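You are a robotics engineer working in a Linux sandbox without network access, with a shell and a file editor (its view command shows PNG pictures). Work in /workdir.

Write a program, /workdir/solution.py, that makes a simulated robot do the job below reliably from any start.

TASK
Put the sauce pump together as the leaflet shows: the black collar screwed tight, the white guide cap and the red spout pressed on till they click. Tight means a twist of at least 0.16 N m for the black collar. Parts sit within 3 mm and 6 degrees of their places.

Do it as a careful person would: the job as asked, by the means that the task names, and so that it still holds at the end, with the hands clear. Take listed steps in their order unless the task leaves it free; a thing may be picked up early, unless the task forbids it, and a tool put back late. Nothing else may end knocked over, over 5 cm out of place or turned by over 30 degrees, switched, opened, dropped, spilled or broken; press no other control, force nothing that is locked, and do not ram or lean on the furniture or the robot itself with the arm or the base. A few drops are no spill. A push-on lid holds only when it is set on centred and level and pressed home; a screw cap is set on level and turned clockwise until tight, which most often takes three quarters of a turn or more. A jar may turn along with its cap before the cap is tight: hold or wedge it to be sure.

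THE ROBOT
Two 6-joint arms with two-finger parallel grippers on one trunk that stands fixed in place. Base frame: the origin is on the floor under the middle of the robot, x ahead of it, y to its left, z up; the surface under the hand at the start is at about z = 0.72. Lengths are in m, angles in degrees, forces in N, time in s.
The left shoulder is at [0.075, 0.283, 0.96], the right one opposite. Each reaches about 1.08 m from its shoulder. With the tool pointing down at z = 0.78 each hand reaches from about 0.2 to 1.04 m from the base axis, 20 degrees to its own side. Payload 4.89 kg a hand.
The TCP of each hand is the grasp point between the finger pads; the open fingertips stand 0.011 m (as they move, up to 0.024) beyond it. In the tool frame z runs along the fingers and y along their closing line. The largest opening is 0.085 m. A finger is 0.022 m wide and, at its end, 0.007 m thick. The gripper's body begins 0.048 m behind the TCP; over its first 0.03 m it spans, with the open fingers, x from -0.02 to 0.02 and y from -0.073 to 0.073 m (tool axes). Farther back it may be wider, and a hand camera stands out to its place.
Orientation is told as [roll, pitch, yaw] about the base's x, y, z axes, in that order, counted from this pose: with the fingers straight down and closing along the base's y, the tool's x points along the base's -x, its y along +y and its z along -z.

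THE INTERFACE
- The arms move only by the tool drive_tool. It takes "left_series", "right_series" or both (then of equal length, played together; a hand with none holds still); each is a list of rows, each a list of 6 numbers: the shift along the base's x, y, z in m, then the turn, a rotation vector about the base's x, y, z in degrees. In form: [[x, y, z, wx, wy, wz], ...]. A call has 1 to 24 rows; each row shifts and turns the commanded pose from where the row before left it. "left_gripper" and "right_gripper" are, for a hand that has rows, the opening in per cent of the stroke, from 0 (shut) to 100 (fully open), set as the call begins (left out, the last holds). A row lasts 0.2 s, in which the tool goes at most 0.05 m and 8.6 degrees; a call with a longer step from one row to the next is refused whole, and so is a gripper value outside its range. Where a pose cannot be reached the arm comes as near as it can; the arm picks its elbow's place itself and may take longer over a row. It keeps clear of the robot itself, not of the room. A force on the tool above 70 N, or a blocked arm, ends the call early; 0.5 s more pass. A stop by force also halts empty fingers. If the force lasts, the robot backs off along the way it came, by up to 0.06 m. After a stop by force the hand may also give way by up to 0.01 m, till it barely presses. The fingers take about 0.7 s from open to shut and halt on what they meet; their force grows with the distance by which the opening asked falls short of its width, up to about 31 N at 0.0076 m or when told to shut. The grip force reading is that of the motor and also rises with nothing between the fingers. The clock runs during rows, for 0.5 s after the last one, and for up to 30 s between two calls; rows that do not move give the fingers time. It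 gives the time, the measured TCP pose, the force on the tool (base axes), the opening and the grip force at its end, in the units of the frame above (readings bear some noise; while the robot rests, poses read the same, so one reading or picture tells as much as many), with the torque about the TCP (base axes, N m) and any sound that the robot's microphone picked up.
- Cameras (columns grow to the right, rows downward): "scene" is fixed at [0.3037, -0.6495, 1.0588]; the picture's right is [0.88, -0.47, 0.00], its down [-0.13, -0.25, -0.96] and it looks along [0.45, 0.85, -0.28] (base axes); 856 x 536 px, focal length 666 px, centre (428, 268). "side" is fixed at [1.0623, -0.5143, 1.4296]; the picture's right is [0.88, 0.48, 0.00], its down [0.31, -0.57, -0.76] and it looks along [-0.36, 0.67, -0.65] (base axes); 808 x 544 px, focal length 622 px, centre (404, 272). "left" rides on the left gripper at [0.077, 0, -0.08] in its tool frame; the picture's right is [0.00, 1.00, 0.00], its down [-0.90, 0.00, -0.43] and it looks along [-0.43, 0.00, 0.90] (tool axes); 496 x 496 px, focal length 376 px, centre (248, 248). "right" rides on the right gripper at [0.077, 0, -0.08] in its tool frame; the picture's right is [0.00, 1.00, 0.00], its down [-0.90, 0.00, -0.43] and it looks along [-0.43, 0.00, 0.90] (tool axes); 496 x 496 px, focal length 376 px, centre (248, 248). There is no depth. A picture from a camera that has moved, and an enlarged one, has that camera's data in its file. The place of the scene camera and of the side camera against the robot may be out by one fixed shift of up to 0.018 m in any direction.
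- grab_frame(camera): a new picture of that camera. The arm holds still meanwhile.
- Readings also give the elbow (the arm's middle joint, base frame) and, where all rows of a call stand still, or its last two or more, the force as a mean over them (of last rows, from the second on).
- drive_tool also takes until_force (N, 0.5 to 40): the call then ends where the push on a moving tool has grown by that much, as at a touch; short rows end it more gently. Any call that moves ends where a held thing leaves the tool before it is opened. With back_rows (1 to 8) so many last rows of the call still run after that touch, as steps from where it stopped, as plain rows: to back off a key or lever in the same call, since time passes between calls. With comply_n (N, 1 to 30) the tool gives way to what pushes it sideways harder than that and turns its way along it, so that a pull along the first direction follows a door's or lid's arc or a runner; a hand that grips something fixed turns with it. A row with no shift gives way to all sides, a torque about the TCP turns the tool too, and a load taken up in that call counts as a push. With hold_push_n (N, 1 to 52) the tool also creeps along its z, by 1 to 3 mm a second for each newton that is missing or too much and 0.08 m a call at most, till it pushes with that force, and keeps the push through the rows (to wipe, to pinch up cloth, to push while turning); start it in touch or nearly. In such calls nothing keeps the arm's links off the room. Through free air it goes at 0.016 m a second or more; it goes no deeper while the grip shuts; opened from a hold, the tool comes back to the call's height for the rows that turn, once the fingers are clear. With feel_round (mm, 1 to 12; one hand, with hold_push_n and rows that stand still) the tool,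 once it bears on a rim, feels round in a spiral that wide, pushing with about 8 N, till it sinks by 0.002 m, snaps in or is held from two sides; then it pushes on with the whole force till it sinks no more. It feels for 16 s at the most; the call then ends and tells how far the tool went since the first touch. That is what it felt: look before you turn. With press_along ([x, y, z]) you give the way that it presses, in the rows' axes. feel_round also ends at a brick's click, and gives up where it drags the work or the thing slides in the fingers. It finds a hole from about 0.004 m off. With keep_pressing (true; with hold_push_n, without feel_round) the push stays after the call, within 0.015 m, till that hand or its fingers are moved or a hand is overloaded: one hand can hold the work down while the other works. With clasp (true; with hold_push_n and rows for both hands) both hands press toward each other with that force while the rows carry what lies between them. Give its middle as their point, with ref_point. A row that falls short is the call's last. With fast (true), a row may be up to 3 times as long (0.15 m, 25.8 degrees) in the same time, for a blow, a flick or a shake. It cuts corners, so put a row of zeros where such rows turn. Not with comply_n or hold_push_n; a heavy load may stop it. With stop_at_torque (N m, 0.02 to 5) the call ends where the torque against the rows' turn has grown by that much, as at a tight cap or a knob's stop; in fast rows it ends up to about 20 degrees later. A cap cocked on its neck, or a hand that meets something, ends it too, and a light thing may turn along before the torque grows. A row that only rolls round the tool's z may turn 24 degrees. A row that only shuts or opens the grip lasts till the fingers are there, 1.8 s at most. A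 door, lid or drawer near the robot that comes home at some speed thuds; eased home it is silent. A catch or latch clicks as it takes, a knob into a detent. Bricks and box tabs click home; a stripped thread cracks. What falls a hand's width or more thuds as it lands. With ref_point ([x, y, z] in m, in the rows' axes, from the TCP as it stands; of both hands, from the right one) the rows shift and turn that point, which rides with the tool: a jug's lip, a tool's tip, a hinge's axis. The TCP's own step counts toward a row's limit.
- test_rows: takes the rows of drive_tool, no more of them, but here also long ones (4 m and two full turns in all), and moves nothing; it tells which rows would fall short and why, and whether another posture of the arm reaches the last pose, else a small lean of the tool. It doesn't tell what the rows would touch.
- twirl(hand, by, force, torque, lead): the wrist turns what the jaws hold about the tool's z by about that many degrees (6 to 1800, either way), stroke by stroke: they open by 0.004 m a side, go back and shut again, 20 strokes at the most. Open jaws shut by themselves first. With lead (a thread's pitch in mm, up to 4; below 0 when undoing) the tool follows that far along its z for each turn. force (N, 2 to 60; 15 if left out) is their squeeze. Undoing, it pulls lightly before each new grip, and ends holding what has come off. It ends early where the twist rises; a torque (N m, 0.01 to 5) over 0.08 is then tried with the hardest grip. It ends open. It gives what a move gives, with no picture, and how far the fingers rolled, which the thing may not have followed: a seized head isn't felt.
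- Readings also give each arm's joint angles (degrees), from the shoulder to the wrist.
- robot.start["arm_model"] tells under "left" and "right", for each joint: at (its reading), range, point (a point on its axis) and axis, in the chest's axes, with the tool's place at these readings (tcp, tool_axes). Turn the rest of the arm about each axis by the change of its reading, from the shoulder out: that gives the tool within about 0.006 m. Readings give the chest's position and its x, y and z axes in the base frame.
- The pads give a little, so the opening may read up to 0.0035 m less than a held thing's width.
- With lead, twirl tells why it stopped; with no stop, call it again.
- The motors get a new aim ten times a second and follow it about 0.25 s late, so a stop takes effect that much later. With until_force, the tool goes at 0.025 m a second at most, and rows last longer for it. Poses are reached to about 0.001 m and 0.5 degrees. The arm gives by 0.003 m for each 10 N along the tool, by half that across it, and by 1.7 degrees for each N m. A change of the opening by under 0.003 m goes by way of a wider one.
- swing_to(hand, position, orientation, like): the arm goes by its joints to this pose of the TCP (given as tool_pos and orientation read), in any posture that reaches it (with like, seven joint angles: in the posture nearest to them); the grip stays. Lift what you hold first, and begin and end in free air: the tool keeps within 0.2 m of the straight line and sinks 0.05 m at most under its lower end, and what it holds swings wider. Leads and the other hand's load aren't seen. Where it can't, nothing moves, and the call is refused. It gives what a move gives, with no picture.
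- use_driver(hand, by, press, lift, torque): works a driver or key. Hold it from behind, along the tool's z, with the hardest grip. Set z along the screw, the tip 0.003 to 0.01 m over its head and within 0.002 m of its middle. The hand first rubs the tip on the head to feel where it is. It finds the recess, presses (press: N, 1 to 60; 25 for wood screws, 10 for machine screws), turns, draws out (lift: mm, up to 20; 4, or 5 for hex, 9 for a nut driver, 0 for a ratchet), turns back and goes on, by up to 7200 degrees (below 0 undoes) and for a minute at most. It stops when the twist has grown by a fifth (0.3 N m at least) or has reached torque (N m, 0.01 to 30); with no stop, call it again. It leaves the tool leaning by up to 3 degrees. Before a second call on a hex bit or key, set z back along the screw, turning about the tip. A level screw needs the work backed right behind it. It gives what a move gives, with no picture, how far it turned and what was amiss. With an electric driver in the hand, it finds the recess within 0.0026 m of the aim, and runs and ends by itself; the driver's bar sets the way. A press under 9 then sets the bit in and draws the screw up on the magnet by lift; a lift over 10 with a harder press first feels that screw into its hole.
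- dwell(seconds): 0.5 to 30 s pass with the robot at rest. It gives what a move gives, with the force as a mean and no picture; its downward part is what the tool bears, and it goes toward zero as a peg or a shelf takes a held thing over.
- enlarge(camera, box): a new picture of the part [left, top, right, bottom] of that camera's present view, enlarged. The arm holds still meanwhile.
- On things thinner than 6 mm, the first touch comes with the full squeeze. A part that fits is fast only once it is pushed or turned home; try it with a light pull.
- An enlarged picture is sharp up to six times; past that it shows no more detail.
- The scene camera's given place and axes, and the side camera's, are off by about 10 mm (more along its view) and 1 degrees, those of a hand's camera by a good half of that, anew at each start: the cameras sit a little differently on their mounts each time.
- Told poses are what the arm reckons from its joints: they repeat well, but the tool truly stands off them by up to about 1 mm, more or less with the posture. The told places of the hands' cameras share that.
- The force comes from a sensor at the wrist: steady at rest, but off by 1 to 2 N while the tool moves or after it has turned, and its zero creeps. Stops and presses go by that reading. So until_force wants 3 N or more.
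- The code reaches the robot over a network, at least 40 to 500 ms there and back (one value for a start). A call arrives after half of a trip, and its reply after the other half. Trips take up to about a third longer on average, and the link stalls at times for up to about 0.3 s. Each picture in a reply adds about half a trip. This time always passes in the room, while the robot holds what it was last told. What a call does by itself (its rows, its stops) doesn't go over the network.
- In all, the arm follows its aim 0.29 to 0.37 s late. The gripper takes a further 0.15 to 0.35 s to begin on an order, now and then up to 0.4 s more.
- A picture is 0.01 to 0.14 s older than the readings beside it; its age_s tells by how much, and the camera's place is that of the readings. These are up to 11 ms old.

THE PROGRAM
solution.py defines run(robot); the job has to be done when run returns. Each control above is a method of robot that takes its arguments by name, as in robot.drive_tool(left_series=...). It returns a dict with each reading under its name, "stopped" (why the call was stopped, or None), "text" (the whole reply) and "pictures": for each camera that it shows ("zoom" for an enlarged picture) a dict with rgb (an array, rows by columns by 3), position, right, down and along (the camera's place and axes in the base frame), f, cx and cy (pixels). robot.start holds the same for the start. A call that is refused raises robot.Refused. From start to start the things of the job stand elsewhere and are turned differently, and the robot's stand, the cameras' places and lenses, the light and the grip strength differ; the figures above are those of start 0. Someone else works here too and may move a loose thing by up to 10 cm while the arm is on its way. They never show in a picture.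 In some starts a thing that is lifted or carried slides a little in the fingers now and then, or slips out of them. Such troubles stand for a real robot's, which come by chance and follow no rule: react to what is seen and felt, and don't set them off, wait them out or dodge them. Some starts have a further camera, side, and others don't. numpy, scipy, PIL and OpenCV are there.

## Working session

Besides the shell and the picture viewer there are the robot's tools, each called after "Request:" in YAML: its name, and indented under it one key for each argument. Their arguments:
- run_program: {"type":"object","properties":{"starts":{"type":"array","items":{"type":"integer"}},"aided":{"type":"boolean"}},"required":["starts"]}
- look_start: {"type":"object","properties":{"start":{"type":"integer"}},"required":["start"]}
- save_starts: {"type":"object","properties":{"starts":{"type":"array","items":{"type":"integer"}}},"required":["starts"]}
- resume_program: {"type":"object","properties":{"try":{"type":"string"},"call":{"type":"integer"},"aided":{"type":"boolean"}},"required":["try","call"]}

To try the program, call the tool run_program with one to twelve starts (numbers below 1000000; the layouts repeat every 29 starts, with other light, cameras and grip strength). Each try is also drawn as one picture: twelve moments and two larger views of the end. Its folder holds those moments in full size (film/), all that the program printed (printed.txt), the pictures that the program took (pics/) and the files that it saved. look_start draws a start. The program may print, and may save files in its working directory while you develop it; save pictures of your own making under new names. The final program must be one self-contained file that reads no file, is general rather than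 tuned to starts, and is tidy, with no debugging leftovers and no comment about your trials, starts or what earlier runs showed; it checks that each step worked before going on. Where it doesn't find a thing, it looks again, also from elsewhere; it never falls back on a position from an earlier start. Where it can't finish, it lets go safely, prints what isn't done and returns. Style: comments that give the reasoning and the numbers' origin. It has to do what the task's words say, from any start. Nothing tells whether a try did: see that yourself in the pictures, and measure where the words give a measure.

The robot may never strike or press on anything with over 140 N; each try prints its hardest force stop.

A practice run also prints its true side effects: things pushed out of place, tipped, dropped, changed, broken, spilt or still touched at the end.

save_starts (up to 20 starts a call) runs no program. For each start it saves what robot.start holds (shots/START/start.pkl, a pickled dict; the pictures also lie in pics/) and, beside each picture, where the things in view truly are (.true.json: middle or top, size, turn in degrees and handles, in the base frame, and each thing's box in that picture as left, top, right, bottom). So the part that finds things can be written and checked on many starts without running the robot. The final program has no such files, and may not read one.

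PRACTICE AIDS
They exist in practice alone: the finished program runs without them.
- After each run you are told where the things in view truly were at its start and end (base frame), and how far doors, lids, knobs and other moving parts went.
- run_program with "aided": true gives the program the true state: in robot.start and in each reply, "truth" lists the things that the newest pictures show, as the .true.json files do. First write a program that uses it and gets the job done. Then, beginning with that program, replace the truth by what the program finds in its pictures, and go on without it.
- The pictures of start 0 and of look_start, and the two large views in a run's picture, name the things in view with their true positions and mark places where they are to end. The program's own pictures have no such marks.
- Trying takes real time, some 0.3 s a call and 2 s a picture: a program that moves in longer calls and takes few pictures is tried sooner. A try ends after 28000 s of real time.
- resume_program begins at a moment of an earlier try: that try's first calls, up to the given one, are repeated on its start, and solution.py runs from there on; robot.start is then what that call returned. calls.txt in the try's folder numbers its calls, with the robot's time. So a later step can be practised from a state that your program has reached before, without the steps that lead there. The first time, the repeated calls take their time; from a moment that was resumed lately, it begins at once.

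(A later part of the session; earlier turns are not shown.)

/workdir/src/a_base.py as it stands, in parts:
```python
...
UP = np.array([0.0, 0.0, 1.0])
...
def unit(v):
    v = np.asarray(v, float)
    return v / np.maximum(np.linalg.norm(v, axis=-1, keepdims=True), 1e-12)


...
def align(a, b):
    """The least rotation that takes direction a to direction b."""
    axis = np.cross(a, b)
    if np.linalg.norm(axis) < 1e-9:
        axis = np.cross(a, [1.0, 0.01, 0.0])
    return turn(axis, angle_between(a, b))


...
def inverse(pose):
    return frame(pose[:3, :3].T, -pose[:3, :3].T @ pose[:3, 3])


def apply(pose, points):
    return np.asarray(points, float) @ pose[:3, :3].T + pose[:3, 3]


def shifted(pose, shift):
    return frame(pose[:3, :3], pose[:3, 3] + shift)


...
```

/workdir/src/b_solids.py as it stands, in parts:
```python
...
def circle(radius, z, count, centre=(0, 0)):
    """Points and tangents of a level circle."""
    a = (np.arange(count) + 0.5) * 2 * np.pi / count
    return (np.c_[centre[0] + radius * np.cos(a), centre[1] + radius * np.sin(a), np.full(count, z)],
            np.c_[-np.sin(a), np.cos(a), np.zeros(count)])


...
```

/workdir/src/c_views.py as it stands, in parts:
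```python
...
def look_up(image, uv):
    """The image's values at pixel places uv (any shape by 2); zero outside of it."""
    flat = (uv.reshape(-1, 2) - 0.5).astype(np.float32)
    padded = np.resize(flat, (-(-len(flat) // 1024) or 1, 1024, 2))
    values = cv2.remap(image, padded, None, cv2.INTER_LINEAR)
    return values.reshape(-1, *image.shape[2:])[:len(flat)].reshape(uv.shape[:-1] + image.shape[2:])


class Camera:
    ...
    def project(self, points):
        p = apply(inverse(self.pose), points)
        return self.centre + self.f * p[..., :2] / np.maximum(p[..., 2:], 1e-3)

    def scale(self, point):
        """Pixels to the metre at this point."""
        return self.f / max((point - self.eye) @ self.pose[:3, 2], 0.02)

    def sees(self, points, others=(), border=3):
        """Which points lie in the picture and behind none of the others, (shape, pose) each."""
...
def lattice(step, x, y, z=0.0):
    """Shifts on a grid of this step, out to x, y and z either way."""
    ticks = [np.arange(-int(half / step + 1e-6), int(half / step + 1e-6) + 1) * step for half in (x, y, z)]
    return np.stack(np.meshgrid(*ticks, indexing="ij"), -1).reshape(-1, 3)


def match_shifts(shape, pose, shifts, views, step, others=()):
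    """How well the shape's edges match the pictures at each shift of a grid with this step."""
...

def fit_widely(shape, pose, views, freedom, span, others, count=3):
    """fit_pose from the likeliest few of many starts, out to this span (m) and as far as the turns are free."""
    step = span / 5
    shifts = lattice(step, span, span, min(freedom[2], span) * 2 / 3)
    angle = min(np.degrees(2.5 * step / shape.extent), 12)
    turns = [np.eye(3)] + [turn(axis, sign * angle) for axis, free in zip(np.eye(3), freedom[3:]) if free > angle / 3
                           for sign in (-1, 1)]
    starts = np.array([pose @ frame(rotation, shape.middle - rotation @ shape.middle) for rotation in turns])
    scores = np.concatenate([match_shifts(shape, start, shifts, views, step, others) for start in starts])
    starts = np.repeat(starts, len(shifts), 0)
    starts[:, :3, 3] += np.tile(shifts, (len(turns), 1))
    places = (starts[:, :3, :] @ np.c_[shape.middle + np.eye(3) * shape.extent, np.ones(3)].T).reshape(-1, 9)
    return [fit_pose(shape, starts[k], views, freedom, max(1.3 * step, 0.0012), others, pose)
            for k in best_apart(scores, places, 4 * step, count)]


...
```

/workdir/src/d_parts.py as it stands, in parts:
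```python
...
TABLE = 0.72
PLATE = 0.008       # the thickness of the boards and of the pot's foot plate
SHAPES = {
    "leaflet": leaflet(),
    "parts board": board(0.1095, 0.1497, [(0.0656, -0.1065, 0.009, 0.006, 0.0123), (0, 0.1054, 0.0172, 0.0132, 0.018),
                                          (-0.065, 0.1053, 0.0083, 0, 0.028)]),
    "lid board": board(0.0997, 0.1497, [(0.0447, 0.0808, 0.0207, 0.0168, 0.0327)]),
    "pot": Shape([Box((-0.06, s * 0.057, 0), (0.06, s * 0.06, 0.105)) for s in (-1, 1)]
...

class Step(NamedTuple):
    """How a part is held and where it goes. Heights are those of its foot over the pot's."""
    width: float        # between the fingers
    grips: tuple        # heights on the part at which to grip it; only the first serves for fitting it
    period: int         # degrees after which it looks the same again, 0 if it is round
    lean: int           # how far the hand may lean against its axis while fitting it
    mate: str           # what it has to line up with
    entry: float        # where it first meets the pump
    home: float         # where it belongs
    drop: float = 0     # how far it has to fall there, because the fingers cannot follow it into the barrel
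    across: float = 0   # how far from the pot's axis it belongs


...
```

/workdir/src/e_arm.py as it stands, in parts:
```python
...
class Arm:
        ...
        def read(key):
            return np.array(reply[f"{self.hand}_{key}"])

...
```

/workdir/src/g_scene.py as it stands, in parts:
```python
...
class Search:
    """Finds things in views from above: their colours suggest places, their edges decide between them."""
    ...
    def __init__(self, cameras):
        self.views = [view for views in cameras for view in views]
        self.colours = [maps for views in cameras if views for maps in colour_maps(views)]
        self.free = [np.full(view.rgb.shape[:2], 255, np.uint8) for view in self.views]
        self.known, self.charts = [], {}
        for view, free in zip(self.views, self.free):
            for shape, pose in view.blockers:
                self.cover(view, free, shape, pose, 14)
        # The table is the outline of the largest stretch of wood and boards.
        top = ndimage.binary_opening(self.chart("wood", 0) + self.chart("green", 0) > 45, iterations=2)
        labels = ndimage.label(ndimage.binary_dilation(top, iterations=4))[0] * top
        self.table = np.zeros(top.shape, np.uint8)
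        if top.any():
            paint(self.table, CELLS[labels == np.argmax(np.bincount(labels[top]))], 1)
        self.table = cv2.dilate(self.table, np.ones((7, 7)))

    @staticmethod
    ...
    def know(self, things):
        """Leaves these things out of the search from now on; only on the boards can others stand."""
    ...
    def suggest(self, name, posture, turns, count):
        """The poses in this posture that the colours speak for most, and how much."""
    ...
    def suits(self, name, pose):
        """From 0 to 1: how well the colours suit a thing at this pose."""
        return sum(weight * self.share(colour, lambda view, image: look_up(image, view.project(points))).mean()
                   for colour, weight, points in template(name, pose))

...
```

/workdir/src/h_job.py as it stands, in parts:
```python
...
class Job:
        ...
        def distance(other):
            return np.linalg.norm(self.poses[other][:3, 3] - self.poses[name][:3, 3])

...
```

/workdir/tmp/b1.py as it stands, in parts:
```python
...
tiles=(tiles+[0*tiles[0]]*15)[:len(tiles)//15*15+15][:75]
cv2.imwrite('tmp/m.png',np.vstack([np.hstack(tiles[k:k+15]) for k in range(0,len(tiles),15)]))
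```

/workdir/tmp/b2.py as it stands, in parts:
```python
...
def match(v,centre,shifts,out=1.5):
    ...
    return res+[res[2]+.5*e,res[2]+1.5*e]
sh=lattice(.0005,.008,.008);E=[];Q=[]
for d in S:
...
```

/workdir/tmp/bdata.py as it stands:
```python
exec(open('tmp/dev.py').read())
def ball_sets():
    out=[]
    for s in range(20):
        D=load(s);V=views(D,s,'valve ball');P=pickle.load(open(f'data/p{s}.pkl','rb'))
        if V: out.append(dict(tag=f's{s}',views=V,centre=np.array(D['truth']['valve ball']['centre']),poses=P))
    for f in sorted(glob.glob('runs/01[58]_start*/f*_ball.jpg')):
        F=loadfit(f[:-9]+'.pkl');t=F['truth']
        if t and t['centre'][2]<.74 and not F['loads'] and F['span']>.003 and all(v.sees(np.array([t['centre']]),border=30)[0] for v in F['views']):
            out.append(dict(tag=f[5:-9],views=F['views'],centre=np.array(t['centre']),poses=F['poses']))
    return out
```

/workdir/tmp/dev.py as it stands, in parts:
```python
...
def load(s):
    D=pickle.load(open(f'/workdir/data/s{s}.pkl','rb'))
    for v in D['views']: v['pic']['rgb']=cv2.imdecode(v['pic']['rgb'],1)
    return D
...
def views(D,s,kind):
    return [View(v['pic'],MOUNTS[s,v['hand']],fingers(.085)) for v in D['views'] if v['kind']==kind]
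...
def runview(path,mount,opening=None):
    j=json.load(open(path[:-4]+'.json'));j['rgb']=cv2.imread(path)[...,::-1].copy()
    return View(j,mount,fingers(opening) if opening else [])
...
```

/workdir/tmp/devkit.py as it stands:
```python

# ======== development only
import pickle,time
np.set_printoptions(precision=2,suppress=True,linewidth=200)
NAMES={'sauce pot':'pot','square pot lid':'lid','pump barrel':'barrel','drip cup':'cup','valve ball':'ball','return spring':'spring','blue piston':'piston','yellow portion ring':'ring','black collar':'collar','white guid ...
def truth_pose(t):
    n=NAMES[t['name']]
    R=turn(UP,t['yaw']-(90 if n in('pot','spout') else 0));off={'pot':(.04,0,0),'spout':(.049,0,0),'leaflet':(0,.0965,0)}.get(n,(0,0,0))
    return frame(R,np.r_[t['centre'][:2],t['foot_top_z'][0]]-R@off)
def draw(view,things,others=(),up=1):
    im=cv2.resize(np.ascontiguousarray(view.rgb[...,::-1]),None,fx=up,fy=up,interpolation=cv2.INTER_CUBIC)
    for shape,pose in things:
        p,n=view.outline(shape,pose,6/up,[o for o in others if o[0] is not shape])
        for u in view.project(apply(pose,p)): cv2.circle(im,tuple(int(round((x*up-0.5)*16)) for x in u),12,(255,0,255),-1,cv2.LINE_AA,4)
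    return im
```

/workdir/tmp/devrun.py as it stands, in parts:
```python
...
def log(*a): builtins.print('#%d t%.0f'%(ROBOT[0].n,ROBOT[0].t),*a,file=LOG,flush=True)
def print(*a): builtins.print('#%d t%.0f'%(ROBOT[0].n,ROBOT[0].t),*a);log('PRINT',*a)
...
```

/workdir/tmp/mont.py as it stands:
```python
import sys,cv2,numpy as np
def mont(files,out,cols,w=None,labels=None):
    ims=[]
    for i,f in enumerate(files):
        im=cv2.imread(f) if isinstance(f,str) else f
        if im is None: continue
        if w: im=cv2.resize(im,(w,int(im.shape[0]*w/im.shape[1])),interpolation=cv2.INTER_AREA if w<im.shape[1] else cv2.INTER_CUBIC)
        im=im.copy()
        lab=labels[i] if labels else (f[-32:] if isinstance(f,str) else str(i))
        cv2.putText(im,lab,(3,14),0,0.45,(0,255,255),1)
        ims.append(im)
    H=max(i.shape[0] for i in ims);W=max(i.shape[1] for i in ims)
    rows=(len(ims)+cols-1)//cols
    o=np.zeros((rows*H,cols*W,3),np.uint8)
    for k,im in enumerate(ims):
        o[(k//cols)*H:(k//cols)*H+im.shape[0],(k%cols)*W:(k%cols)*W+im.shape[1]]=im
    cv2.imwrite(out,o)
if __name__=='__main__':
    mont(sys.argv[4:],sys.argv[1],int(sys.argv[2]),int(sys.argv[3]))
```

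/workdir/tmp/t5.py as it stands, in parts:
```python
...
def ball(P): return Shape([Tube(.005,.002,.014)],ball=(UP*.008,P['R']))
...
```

```bash
cd /workdir; cat > tmp/b3.py <<'E'
src=open('tmp/b2.py').read();exec(src[:src.index('sh=lattice')])
sh=lattice(.0005,.008,.008);tiles=[];E=[]
for d in S:
    R=np.array([match(v,d['centre'],sh) for v in d['views']]).mean(0);e=(R[3]-R[2])*2
    best=[sh[np.argmax(R[1]+k*e)] for k in(0,.7,1.5,3)];E.append(np.linalg.norm(best,axis=1)*1e3)
    if d['tag'] in('s1','s10','018_start1/f024','018_start1/f036','s12','018_start1/f026'):
      for v in d['views'][:2]:
        u=v.project(d['centre']);r=.008*v.scale(d['centre']);k=240/(2.8*r);A=np.array([[k,0,120-k*u[0]],[0,k,120-k*u[1]]])
        im=cv2.warpAffine(v.rgb[...,::-1].copy(),A,(240,240),flags=cv2.INTER_CUBIC)
        for c,col in((d['centre'],(0,255,255)),(d['centre']+best[2],(255,0,255))):
            p,_=circle(.008,0,24);p=v.project(c+p@align(UP,v.eye-c).T)-.5
            for q in p@A[:,:2].T+A[:,2]: cv2.circle(im,(int(q[0]+.5),int(q[1]+.5)),1,col,-1)
        tiles.append(im)
E=np.array(E);print('err med',np.median(E,0),'p90',np.percentile(E,90,0),'max',E.max(0))
tiles=(tiles+[0*tiles[0]]*12)[:12];cv2.imwrite('tmp/m.png',np.vstack([np.hstack(tiles[:6]),np.hstack(tiles[6:])]))
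E
python3 tmp/b3.py
```

```text
err med [1.41 1.41 1.41 1.5 ] p90 [2.06 2.24 2.24 2.24] max [3.16 2.5  2.5  2.5 ]
```

View /workdir/tmp/m.png

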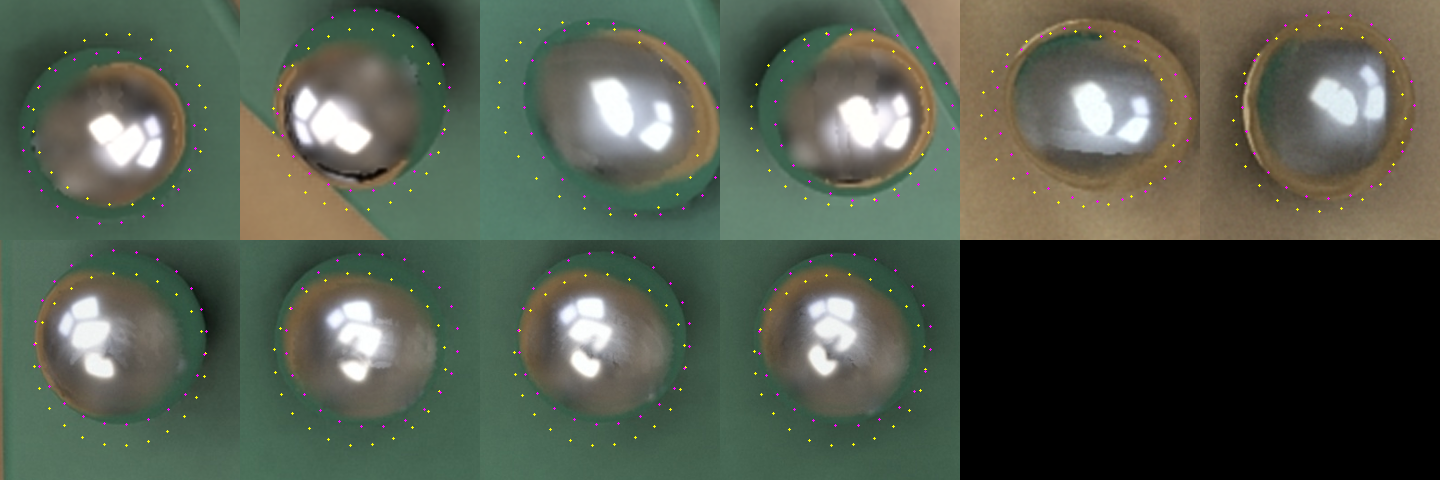

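```bash
cd /workdir; python3 - <<'E'
p='src/c_views.py';s=open(p).read()
s=s.replace('''def fit_widely(shape, pose, views, freedom, span, others, count=3):
    """fit_pose from the likeliest few of many starts, out to this span (m) and as far as the turns are free."""
    step = span / 5
''','''def match_mirror(ball, pose, shifts, view, others):
    """How well a picture correlates with a mirror ball at each shift. The ball's rim mirrors what it
    rests on and hardly shows; its top mirrors the grey ceiling and the lamps."""
    centre = apply(pose, ball.middle)
    way, disc = unit(view.eye - centre), lattice(0.2, 1.5, 1.5)
    disc = disc[np.linalg.norm(disc, axis=1) < 1.5] @ align(UP, way).T
    disc = disc[view.sees(centre + ball.radius * (disc + way), others)]
    if len(disc) < 80:      # under half of it is in view
        return np.full(len(shifts), np.nan)
    bulge = np.sqrt(np.maximum(1 - np.sum(disc ** 2, 1), 0))
    rise = np.where(bulge > 0, 2 * bulge * (disc[:, 2] + bulge * way[2]) - way[2], -1)      # of the mirrored ray
    logs = np.log(look_up(view.smooth, np.clip(view.project(centre + ball.radius * disc + shifts[:, None]), 1, view.size - 1)))
    total = 0
    for weight, seen, expected in ((0.6, logs.min(2) - logs.max(2), np.clip(2 * rise + 0.2, 0, 1)),      # greyness
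                                   (0.4, logs.min(2), np.maximum(rise, 0) ** 2)):                         # whiteness
        seen = seen - seen.mean(1, keepdims=True)
        total += weight * (seen @ unit(expected - expected.mean())) / np.sqrt(np.sum(seen ** 2 + 0.05 ** 2, 1))
    return total


def fit_ball(ball, pose, views, span, others):
    """The pose of the ball within this span (m), and how well it matches. If it is low, it rests on a level."""
    resting = pose[2, 3] < TABLE + 1.5 * PLATE
    for step in (span / 7, span / 28):
        shifts = lattice(step, 7 * step, 7 * step)
        if resting:
            shifts[:, 2] = level_under(pose[:3, 3] + shifts, others, 0.003) - pose[2, 3]
        matches = [match_mirror(ball, pose, shifts, view, others) for view in views]
        matches = [match for match in matches if np.isfinite(match[0])]
        if not matches:
            return pose, 0.0
        scores = np.mean(matches, 0)
        best = np.argmax(scores + 0.7 * match_shifts(ball, pose, shifts, views, step, others))
        pose = shifted(pose, shifts[best])
    return pose, float(scores[best])


def level_under(points, things, grow=0.0):
    """The height of the table at these places, or of a board or the pot's foot plate if that is there."""
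    points = np.c_[points[:, :2], np.full(len(points), TABLE + PLATE / 2)]
    plates = [shape.distance(apply(inverse(pose), points)) for shape, pose in things if shape in PLATES]
    return TABLE + PLATE * (np.min(plates + [np.ones(len(points))], 0) < grow)


def fit_widely(shape, pose, views, freedom, span, others, count=3):
    """fit_pose from the likeliest few of many starts, out to this span (m) and as far as the turns are free."""
    if isinstance(shape, Ball):
        return [fit_ball(shape, pose, views, span, others)]
    step = span / 5
''')
open(p,'w').write(s)
p='src/d_parts.py';s=open(p).read()
s=s.replace('''}


class Step(''','''}
PLATES = [SHAPES[name] for name in ("parts board", "lid board", "pot")]


class Step(''')
open(p,'w').write(s)
p='src/g_scene.py';s=open(p).read()
s=s.replace('''        self.table = cv2.dilate(self.table, np.ones((7, 7)))
''','')
open(p,'w').write(s)
E
cat > tmp/sdata.py <<'E'
exec(open('tmp/dev.py').read())
import re
def run_surveys(run):
    """survey pictures of a run, in groups of nine, with the mounts"""
    st=pickle.load(open(sorted(glob.glob(f'runs/{run}/state_lid*'))[0],'rb'));M={a['hand']:a['mount'] for a in st['arms']}
    fs=[f for f in sorted(glob.glob(f'runs/{run}/pics/*.png'),key=lambda f:int(os.path.basename(f).split('_')[0])) if re.search('_(left|right).png',f) and '/000_' not in f]
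    for k in range(0,len(fs)-8,9):
        yield [[runview(f,M[h],.085) for f in fs[k:k+9] if h in f] for h in('left','right')]
E
cat > tmp/b4.py <<'E'
exec(open('tmp/sdata.py').read())
cv2.setNumThreads(1)
def test(tag,cams,truth):
    S=Search(cams);P={}
    ppath=f'data/p{tag.split("t")[-1].split("/")[0]}.pkl';P={n:p for n,p in pickle.load(open(ppath,'rb')).items() if n!='ball'}
    S.know([(SHAPES[k],q) for k,q in P.items()]);out=[]
    for sc,pose in S.suggest('ball',np.eye(4),[0],10):
        worth=[v.sees(apply(pose,SHAPES['ball'].corners),S.known).mean()*v.scale(pose[:3,3]) for v in S.views]
        V=[S.views[k] for k in np.argsort(worth)[-6:] if worth[k]]
        p,m=fit_ball(SHAPES['ball'],pose,V,.008,S.known);out.append((np.linalg.norm(centre('ball',p)-truth)*1e3,sc,m,S.suits('ball',p),len(V)))
    good=[(k,)+o for k,o in enumerate(out) if o[0]<6];bad=[o for o in out if o[0]>12]
    print(tag,'good',np.array(good[0]).round(2) if good else None,'bad max',np.max(bad,0)[1:4].round(2),flush=True)
for s in map(int,sys.argv[1:]):
    D=load(s);V=views(D,s,'survey')[:9];t=np.array(D['truth']['valve ball']['centre']);test(str(s),[V[0::2],V[1::2]],t)
    if s in(0,1,14):
        for k,c in enumerate(run_surveys(f'018_start{s}')):
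            if k<3: test(f't{s}/{k}',c,t)
E
export OMP_NUM_THREADS=1 OPENBLAS_NUM_THREADS=1; python3 tmp/b4.py 0 1 2 3 4 5 6 7 > tmp/o1.txt 2>&1 & python3 tmp/b4.py 8 9 10 11 12 13 14 15 16 17 18 19; wait; cat tmp/o1.txt
```

```text
8 good [0.   1.55 0.46 0.7  0.54 5.  ] bad max [0.13 0.22 0.17]
9 good [0.   0.96 0.37 0.75 0.46 5.  ] bad max [0.14 0.21 0.04]
10 good [0.   2.82 0.36 0.65 0.39 3.  ] bad max [0.21 0.23 0.06]
11 good [0.   1.54 0.38 0.75 0.38 5.  ] bad max [0.13 0.27 0.01]
12 good [0.   2.18 0.42 0.78 0.44 4.  ] bad max [0.17 0.29 0.01]
13 good [0.   2.43 0.41 0.53 0.41 5.  ] bad max [0.21 0.29 0.22]
14 good [0.   1.83 0.4  0.69 0.41 2.  ] bad max [0.24 0.26 0.08]
t14/0 good [0.   2.06 0.37 0.69 0.39 2.  ] bad max [0.21 0.24 0.12]
t14/1 good [0.   0.81 0.39 0.7  0.45 3.  ] bad max [0.32 0.41 0.22]
t14/2 good [0.   1.28 0.36 0.71 0.4  3.  ] bad max [0.25 0.25 0.17]
15 good [0.   1.01 0.41 0.74 0.45 4.  ] bad max [0.22 0.2  0.02]
16 good [0.   0.45 0.4  0.62 0.42 4.  ] bad max [0.22 0.19 0.02]
17 good [0.   2.43 0.32 0.73 0.37 3.  ] bad max [0.17 0.3  0.21]
18 good [0.   1.23 0.4  0.79 0.41 5.  ] bad max [0.22 0.31 0.15]
19 good [0.   0.77 0.46 0.57 0.51 4.  ] bad max [0.28 0.38 0.2 ]
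0 good [0.   1.35 0.34 0.73 0.37 6.  ] bad max [0.12 0.23 0.05]
t0/0 good [0.   0.96 0.33 0.72 0.38 6.  ] bad max [0.13 0.25 0.12]
t0/1 good [0.   2.14 0.36 0.75 0.36 6.  ] bad max [0.17 0.25 0.28]
t0/2 good [0.   0.96 0.38 0.72 0.42 4.  ] bad max [0.14 0.3  0.17]
1 good [0.   1.22 0.46 0.65 0.52 3.  ] bad max [0.31 0.27 0.11]
t1/0 good [0.   1.6  0.43 0.66 0.51 3.  ] bad max [0.28 0.25 0.11]
t1/1 good [0.   1.98 0.45 0.66 0.5  4.  ] bad max [0.28 0.58 0.06]
t1/2 good [0.   1.49 0.43 0.66 0.49 2.  ] bad max [0.29 0.26 0.06]
2 good [0.   0.14 0.39 0.67 0.43 6.  ] bad max [0.18 0.51 0.14]
3 good [1.   0.9  0.38 0.79 0.4  4.  ] bad max [0.43 0.44 0.16]
4 good [2.   0.87 0.22 0.7  0.23 3.  ] bad max [0.37 0.31 0.45]
5 good [0.   0.52 0.38 0.79 0.45 4.  ] bad max [0.2  0.27 0.03]
6 good [0.   0.45 0.3  0.77 0.32 2.  ] bad max [0.21 0.31 0.15]
7 good [0.   1.82 0.46 0.75 0.5  3.  ] bad max [0.22 0.32 0.1 ]
```

```bash
cd /workdir; grep -h "FIT.*check \(ball\|spring\)" runs/018_start0/log.txt runs/018_start9/log.txt | cut -c1-150; grep -h -B1 -A1 thud runs/018_start{0,2,9}/log.txt | grep thud | cut -c1-170; cat > tmp/b5.py <<'E'
import cv2,numpy as np,re
ims=[]
for s in(0,9):
    L=[l for l in open(f'runs/018_start{s}/log.txt') if re.search('FIT.*check (ball|spring)',l)]
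    B=[l for l in L if 'ball' in l];Sp=[l for l in L if 'spring' in l]
    for l in(B[0],B[-1],Sp[0],Sp[-1]):
        w=l.split();ims.append(cv2.resize(cv2.imread(f'runs/018_start{s}/{w[3]}_{w[5]}.jpg'),(350,350),interpolation=cv2.INTER_AREA))
cv2.imwrite('tmp/m.png',np.vstack([np.hstack(ims[:4]),np.hstack(ims[4:])]))
E
python3 tmp/b5.py
```

```text
#118 t355 FIT f023 check ball share 0.00 moved [0. 0. 0. 0. 0. 0.] at [785.6 173.9 750. ] ERR [-114.4  228.9   22. ] tilt 0 true 0 0.0s
#148 t428 FIT f025 check ball share 0.00 moved [0. 0. 0. 0. 0. 0.] at [784.8 173.6 750. ] ERR [-115.2  228.6   22. ] tilt 0 true 0 0.0s
#178 t500 FIT f027 check ball share 0.00 moved [0. 0. 0. 0. 0. 0.] at [784.5 174.  750. ] ERR [-115.5  229.    22. ] tilt 0 true 0 0.0s
#199 t544 FIT f034 check ball share 0.00 moved [0. 0. 0. 0. 0. 0.] at [786.5 174.5 750. ] ERR [1.5 0.5 0. ] tilt 0 true 70 0.0s
#202 t554 FIT f035 check spring share 0.16 moved [-0.1 -0.3  0.3  0.  -0.  -0. ] at [786.4 174.2 751.8] ERR [ 20.4 302.2  23.6] tilt 0 true 0 0.4s
#224 t595 FIT f042 check spring share 0.47 moved [ 1.1 -1.   3.3  0.   0.   0. ] at [786.7 172.7 754.8] ERR [ 0.7 -0.3  2.6] tilt 0 true 0 0.3s
#144 t454 FIT f025 check ball share 0.00 moved [0. 0. 0. 0. 0. 0.] at [850.4  48.1 750.7] ERR [190.3  -4.9  22.7] tilt 1 true 0 0.0s
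#164 t490 FIT f032 check ball share 0.00 moved [0. 0. 0. 0. 0. 0.] at [850.3  47.7 750.7] ERR [ 1.3 -0.2  0.7] tilt 1 true 130 0.0s
#165 t490 FIT f033 check spring share 0.11 moved [ 2.7  1.4  0.2 -0.   0.  -0. ] at [853.1  49.1 752.4] ERR [-18.3 174.2  32.2] tilt 1 true 0 0.3s
#228 t650 FIT f044 check spring share 0.51 moved [-0.4  1.2  2.8 -0.  -0.  -0. ] at [849.8  48.9 755. ] ERR [ 0.4 -1.   2.8] tilt 1 true 0 0.3s
#196 t538     drive r 1 {'right_gripper': 30.6} [0.7863, 0.1738, 0.8981] F [-0.5, -0.2, 0.7] T [0.02, -0.04, 0.0] o 0.0264 {'heard': 'thud'}
#132 t417     drive l 1 {'left_gripper': 30.6} [0.7363, 0.1048, 0.8993] F [-0.2, -0.3, 0.4] T [0.05, -0.06, 0.0] o 0.0264 {'heard': 'thud'}
#161 t486     drive l 1 {'left_gripper': 30.6} [0.8478, 0.049, 0.8979] F [0.2, 0.0, 0.4] T [-0.03, 0.02, 0.01] o 0.0265 {'heard': 'thud'}
```

View /workdir/tmp/m.png

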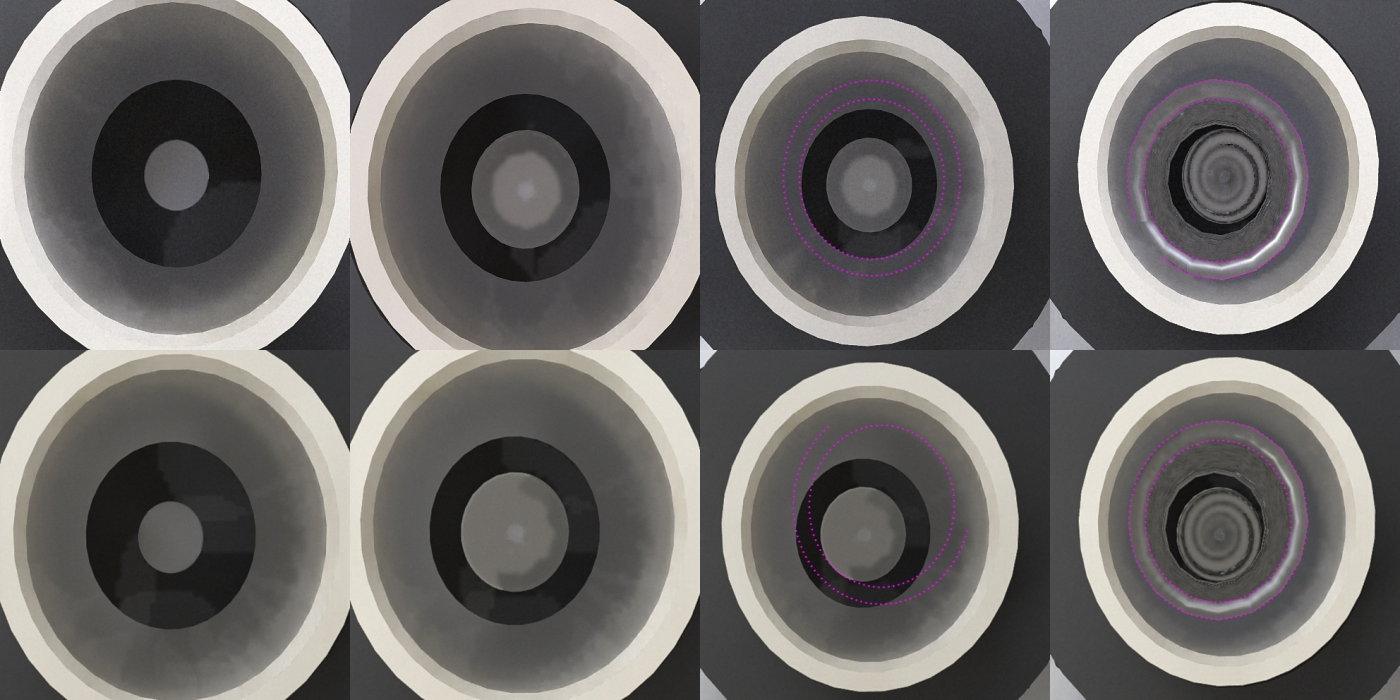

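```bash
cd /workdir; for s in 0 1 2 9 14; do echo -n "$s: "; grep -h "LOWER" runs/018_start$s/log.txt | awk '{printf "%s:%s%s ", $4, ($5=="True"?"":"X"), $7}'; echo; done; grep -h "twirl" runs/018_start{0,14}/log.txt | cut -c1-260; grep -h "FIT.* check" runs/018_start{0,9}/log.txt | grep -v "ball\|spring" | awk '{$1=$2=$3=$4=$5="";print}' | sed 's/at \[[^]]*\]//' | cut -c1-140
```

```text
0: lid:-0.2 barrel:0.2 collar:0.2 ball:0.4 spring:-0.1 piston:-0.5 cap:-0.7 ring:0.6 cup:0.2 spout:-0.6 
1: lid:-0.4 barrel:-0.4 collar:-0.5 
2: lid:0.3 barrel:0.1 collar:0.6 ball:1.1 
9: lid:-0.7 barrel:-0.4 collar:-0.2 ball:-0.0 spring:-0.5 piston:-0.5 cap:-0.5 ring:-1.5 cup:1.0 spout:-0.0 
14: lid:1.0 barrel:0.7 collar:0.7 
#106 t258     twirl l 0 {'hand': 'left', 'by': 310, 'force': 25, 'torque': 0.2, 'lead': 3} [0.7852, 0.1739, 0.862] F [-1.3, 0.9, -2.7] T [-0.14, -0.16, -0.02] o 0.0677 {'fingers rolled': 310.0, 'strokes': 3}
#108 t279     twirl l 0 {'hand': 'left', 'by': 310, 'force': 25, 'torque': 0.2, 'lead': 3} [0.7846, 0.1736, 0.8599] F [-0.8, 1.4, -2.8] T [-0.21, -0.11, -0.01] o 0.0668 {'fingers rolled': 310.0, 'strokes': 3}
#110 t308     twirl l 0 {'hand': 'left', 'by': 310, 'force': 25, 'torque': 0.2, 'lead': 3} [0.7846, 0.174, 0.8569] F [0.5, -0.5, 0.5] T [0.08, 0.06, 0.0] o 0.0677 {'fingers rolled': 310.0, 'strokes': 3}
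#112 t337     twirl l 0 {'hand': 'left', 'by': 310, 'force': 25, 'torque': 0.2, 'lead': 3} [0.7853, 0.1741, 0.8565] F [0.3, -1.1, 2.2] T [0.15, 0.04, 0.02] o 0.0672 {'stopped': 'the twist at the wrist rose to the torque asked for', 'fingers rolled': 146.0, 'st
#114 t351     twirl l 0 {'hand': 'left', 'by': 60, 'force': 25, 'torque': 0.2, 'lead': 3} [0.7854, 0.1739, 0.8565] F [-0.3, 0.0, -0.1] T [0.02, -0.05, -0.02] o 0.0672 {'stopped': 'the twist at the wrist rose to the torque asked for', 'fingers rolled': 1.0, 'st
#86 t227     twirl l 0 {'hand': 'left', 'by': 310, 'force': 25, 'torque': 0.2, 'lead': 3} [0.7502, 0.0971, 0.8632] F [-3.7, 0.4, -0.2] T [-0.06, -0.64, 0.04] o 0.0657 {'fingers rolled': 310.0, 'strokes': 3}
#88 t248     twirl l 0 {'hand': 'left', 'by': 310, 'force': 25, 'torque': 0.2, 'lead': 3} [0.7494, 0.0973, 0.8604] F [-1.7, 1.0, -0.8] T [-0.15, -0.32, 0.02] o 0.0657 {'fingers rolled': 310.0, 'strokes': 3}
#90 t278     twirl l 0 {'hand': 'left', 'by': 310, 'force': 25, 'torque': 0.2, 'lead': 3} [0.7502, 0.0973, 0.8593] F [0.5, -0.1, -0.4] T [0.03, 0.09, -0.01] o 0.0657 {'fingers rolled': 310.0, 'strokes': 3}
#92 t306     twirl l 0 {'hand': 'left', 'by': 310, 'force': 25, 'torque': 0.2, 'lead': 3} [0.7504, 0.0976, 0.8559] F [1.7, -0.3, 0.9] T [0.03, 0.3, -0.02] o 0.0657 {'stopped': 'the twist at the wrist rose to the torque asked for', 'fingers rolled': 130.0, 'str
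#94 t320     twirl l 0 {'hand': 'left', 'by': 60, 'force': 25, 'torque': 0.2, 'lead': 3} [0.7501, 0.0975, 0.8567] F [0.1, -0.2, 0.1] T [0.03, 0.0, 0.01] o 0.0668 {'stopped': 'the twist at the wrist rose to the torque asked for', 'fingers rolled': 1.0, 'strokes
     lid share 0.84 moved [ 0.4 -0.1 0.1 0. 0.1 -0.1]  ERR [ 0.3 -0.6 0. ] tilt 0 true 0 yaw 0.1 0.5s
     barrel share 0.64 moved [ 0.5 0.3 -0.1 0. -0. -0. ]  ERR [-0.2 -0.3 -0.6] tilt 0 true 0 0.5s
     collar share 0.65 moved [-0.8 -0.3 -0.1 -0. 0.2 -0. ]  ERR [-0.1 -0.4 -0.1] tilt 0 true 0 0.5s
     piston share 0.83 moved [ 0. 0.5 0.8 -0. 0. 0. ]  ERR [ 0.5 -0.3 0.5] tilt 0 true 0 0.7s
     cap share 0.91 moved [ 0.3 -0.2 -0.5 -0. 0.1 0. ]  ERR [-0.2 -0.6 -1. ] tilt 0 true 0 0.4s
     ring share 0.86 moved [ 0.4 0.7 0.2 0. -0.1 -0. ]  ERR [1. 0.7 0.2] tilt 0 true 0 0.5s
     cup share 0.84 moved [-0.5 -0.3 -0.1 0.1 0.2 -0. ]  ERR [ 0.2 -0.2 -0.1] tilt 0 true 0 0.5s
     spout share 0.85 moved [ 0.6 0.3 -0.3 -0. 0.4 -0.7]  ERR [ 0.8 0.3 -0.6] tilt 0 true 0 yaw 0.4 0.5s
     lid share 0.33 moved [-2.1 -5.2 -1.7 0.2 0.4 0.3]  ERR [ -24.8 -261.9 87.9] tilt 0 true 0 yaw 3.9 0.4s
     lid share 0.87 moved [-0.2 0.5 -0.3 0.2 0.6 -0.1]  ERR [0.3 0.1 0.3] tilt 0 true 0 yaw -0.1 0.4s
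     barrel share 0.60 moved [-0.3 0.8 -0.5 0.1 0.5 0. ]  ERR [ 0.6 0.6 -0.3] tilt 0 true 0 0.5s
     collar share 0.56 moved [-0.2 -0.8 -0.5 0.2 0.7 0. ]  ERR [ 0.3 -0.5 0.3] tilt 0 true 0 0.4s
     piston share 0.80 moved [-0.8 0.5 0.4 0. 0.4 -0. ]  ERR [0.7 0.5 0.9] tilt 0 true 0 0.6s
     cap share 0.90 moved [-0.5 0.1 -0.5 0.2 0.7 0. ]  ERR [ 1. -0. -0.3] tilt 0 true 0 0.5s
     ring share 0.87 moved [ 0. 0.7 -0.9 0.3 0.7 0. ]  ERR [ 0.7 -0.2 -0.2] tilt 0 true 0 0.5s
     cup share 0.96 moved [-0.3 0.2 0.2 0.1 0.5 -0. ]  ERR [ 1. -0.1 -0. ] tilt 0 true 0 0.4s
     spout share 0.89 moved [ 1.7 0.1 -0.9 0.6 1.2 -0.1]  ERR [-0.7 0.6 0.5] tilt 1 true 0 yaw 0.3 0.4s
```

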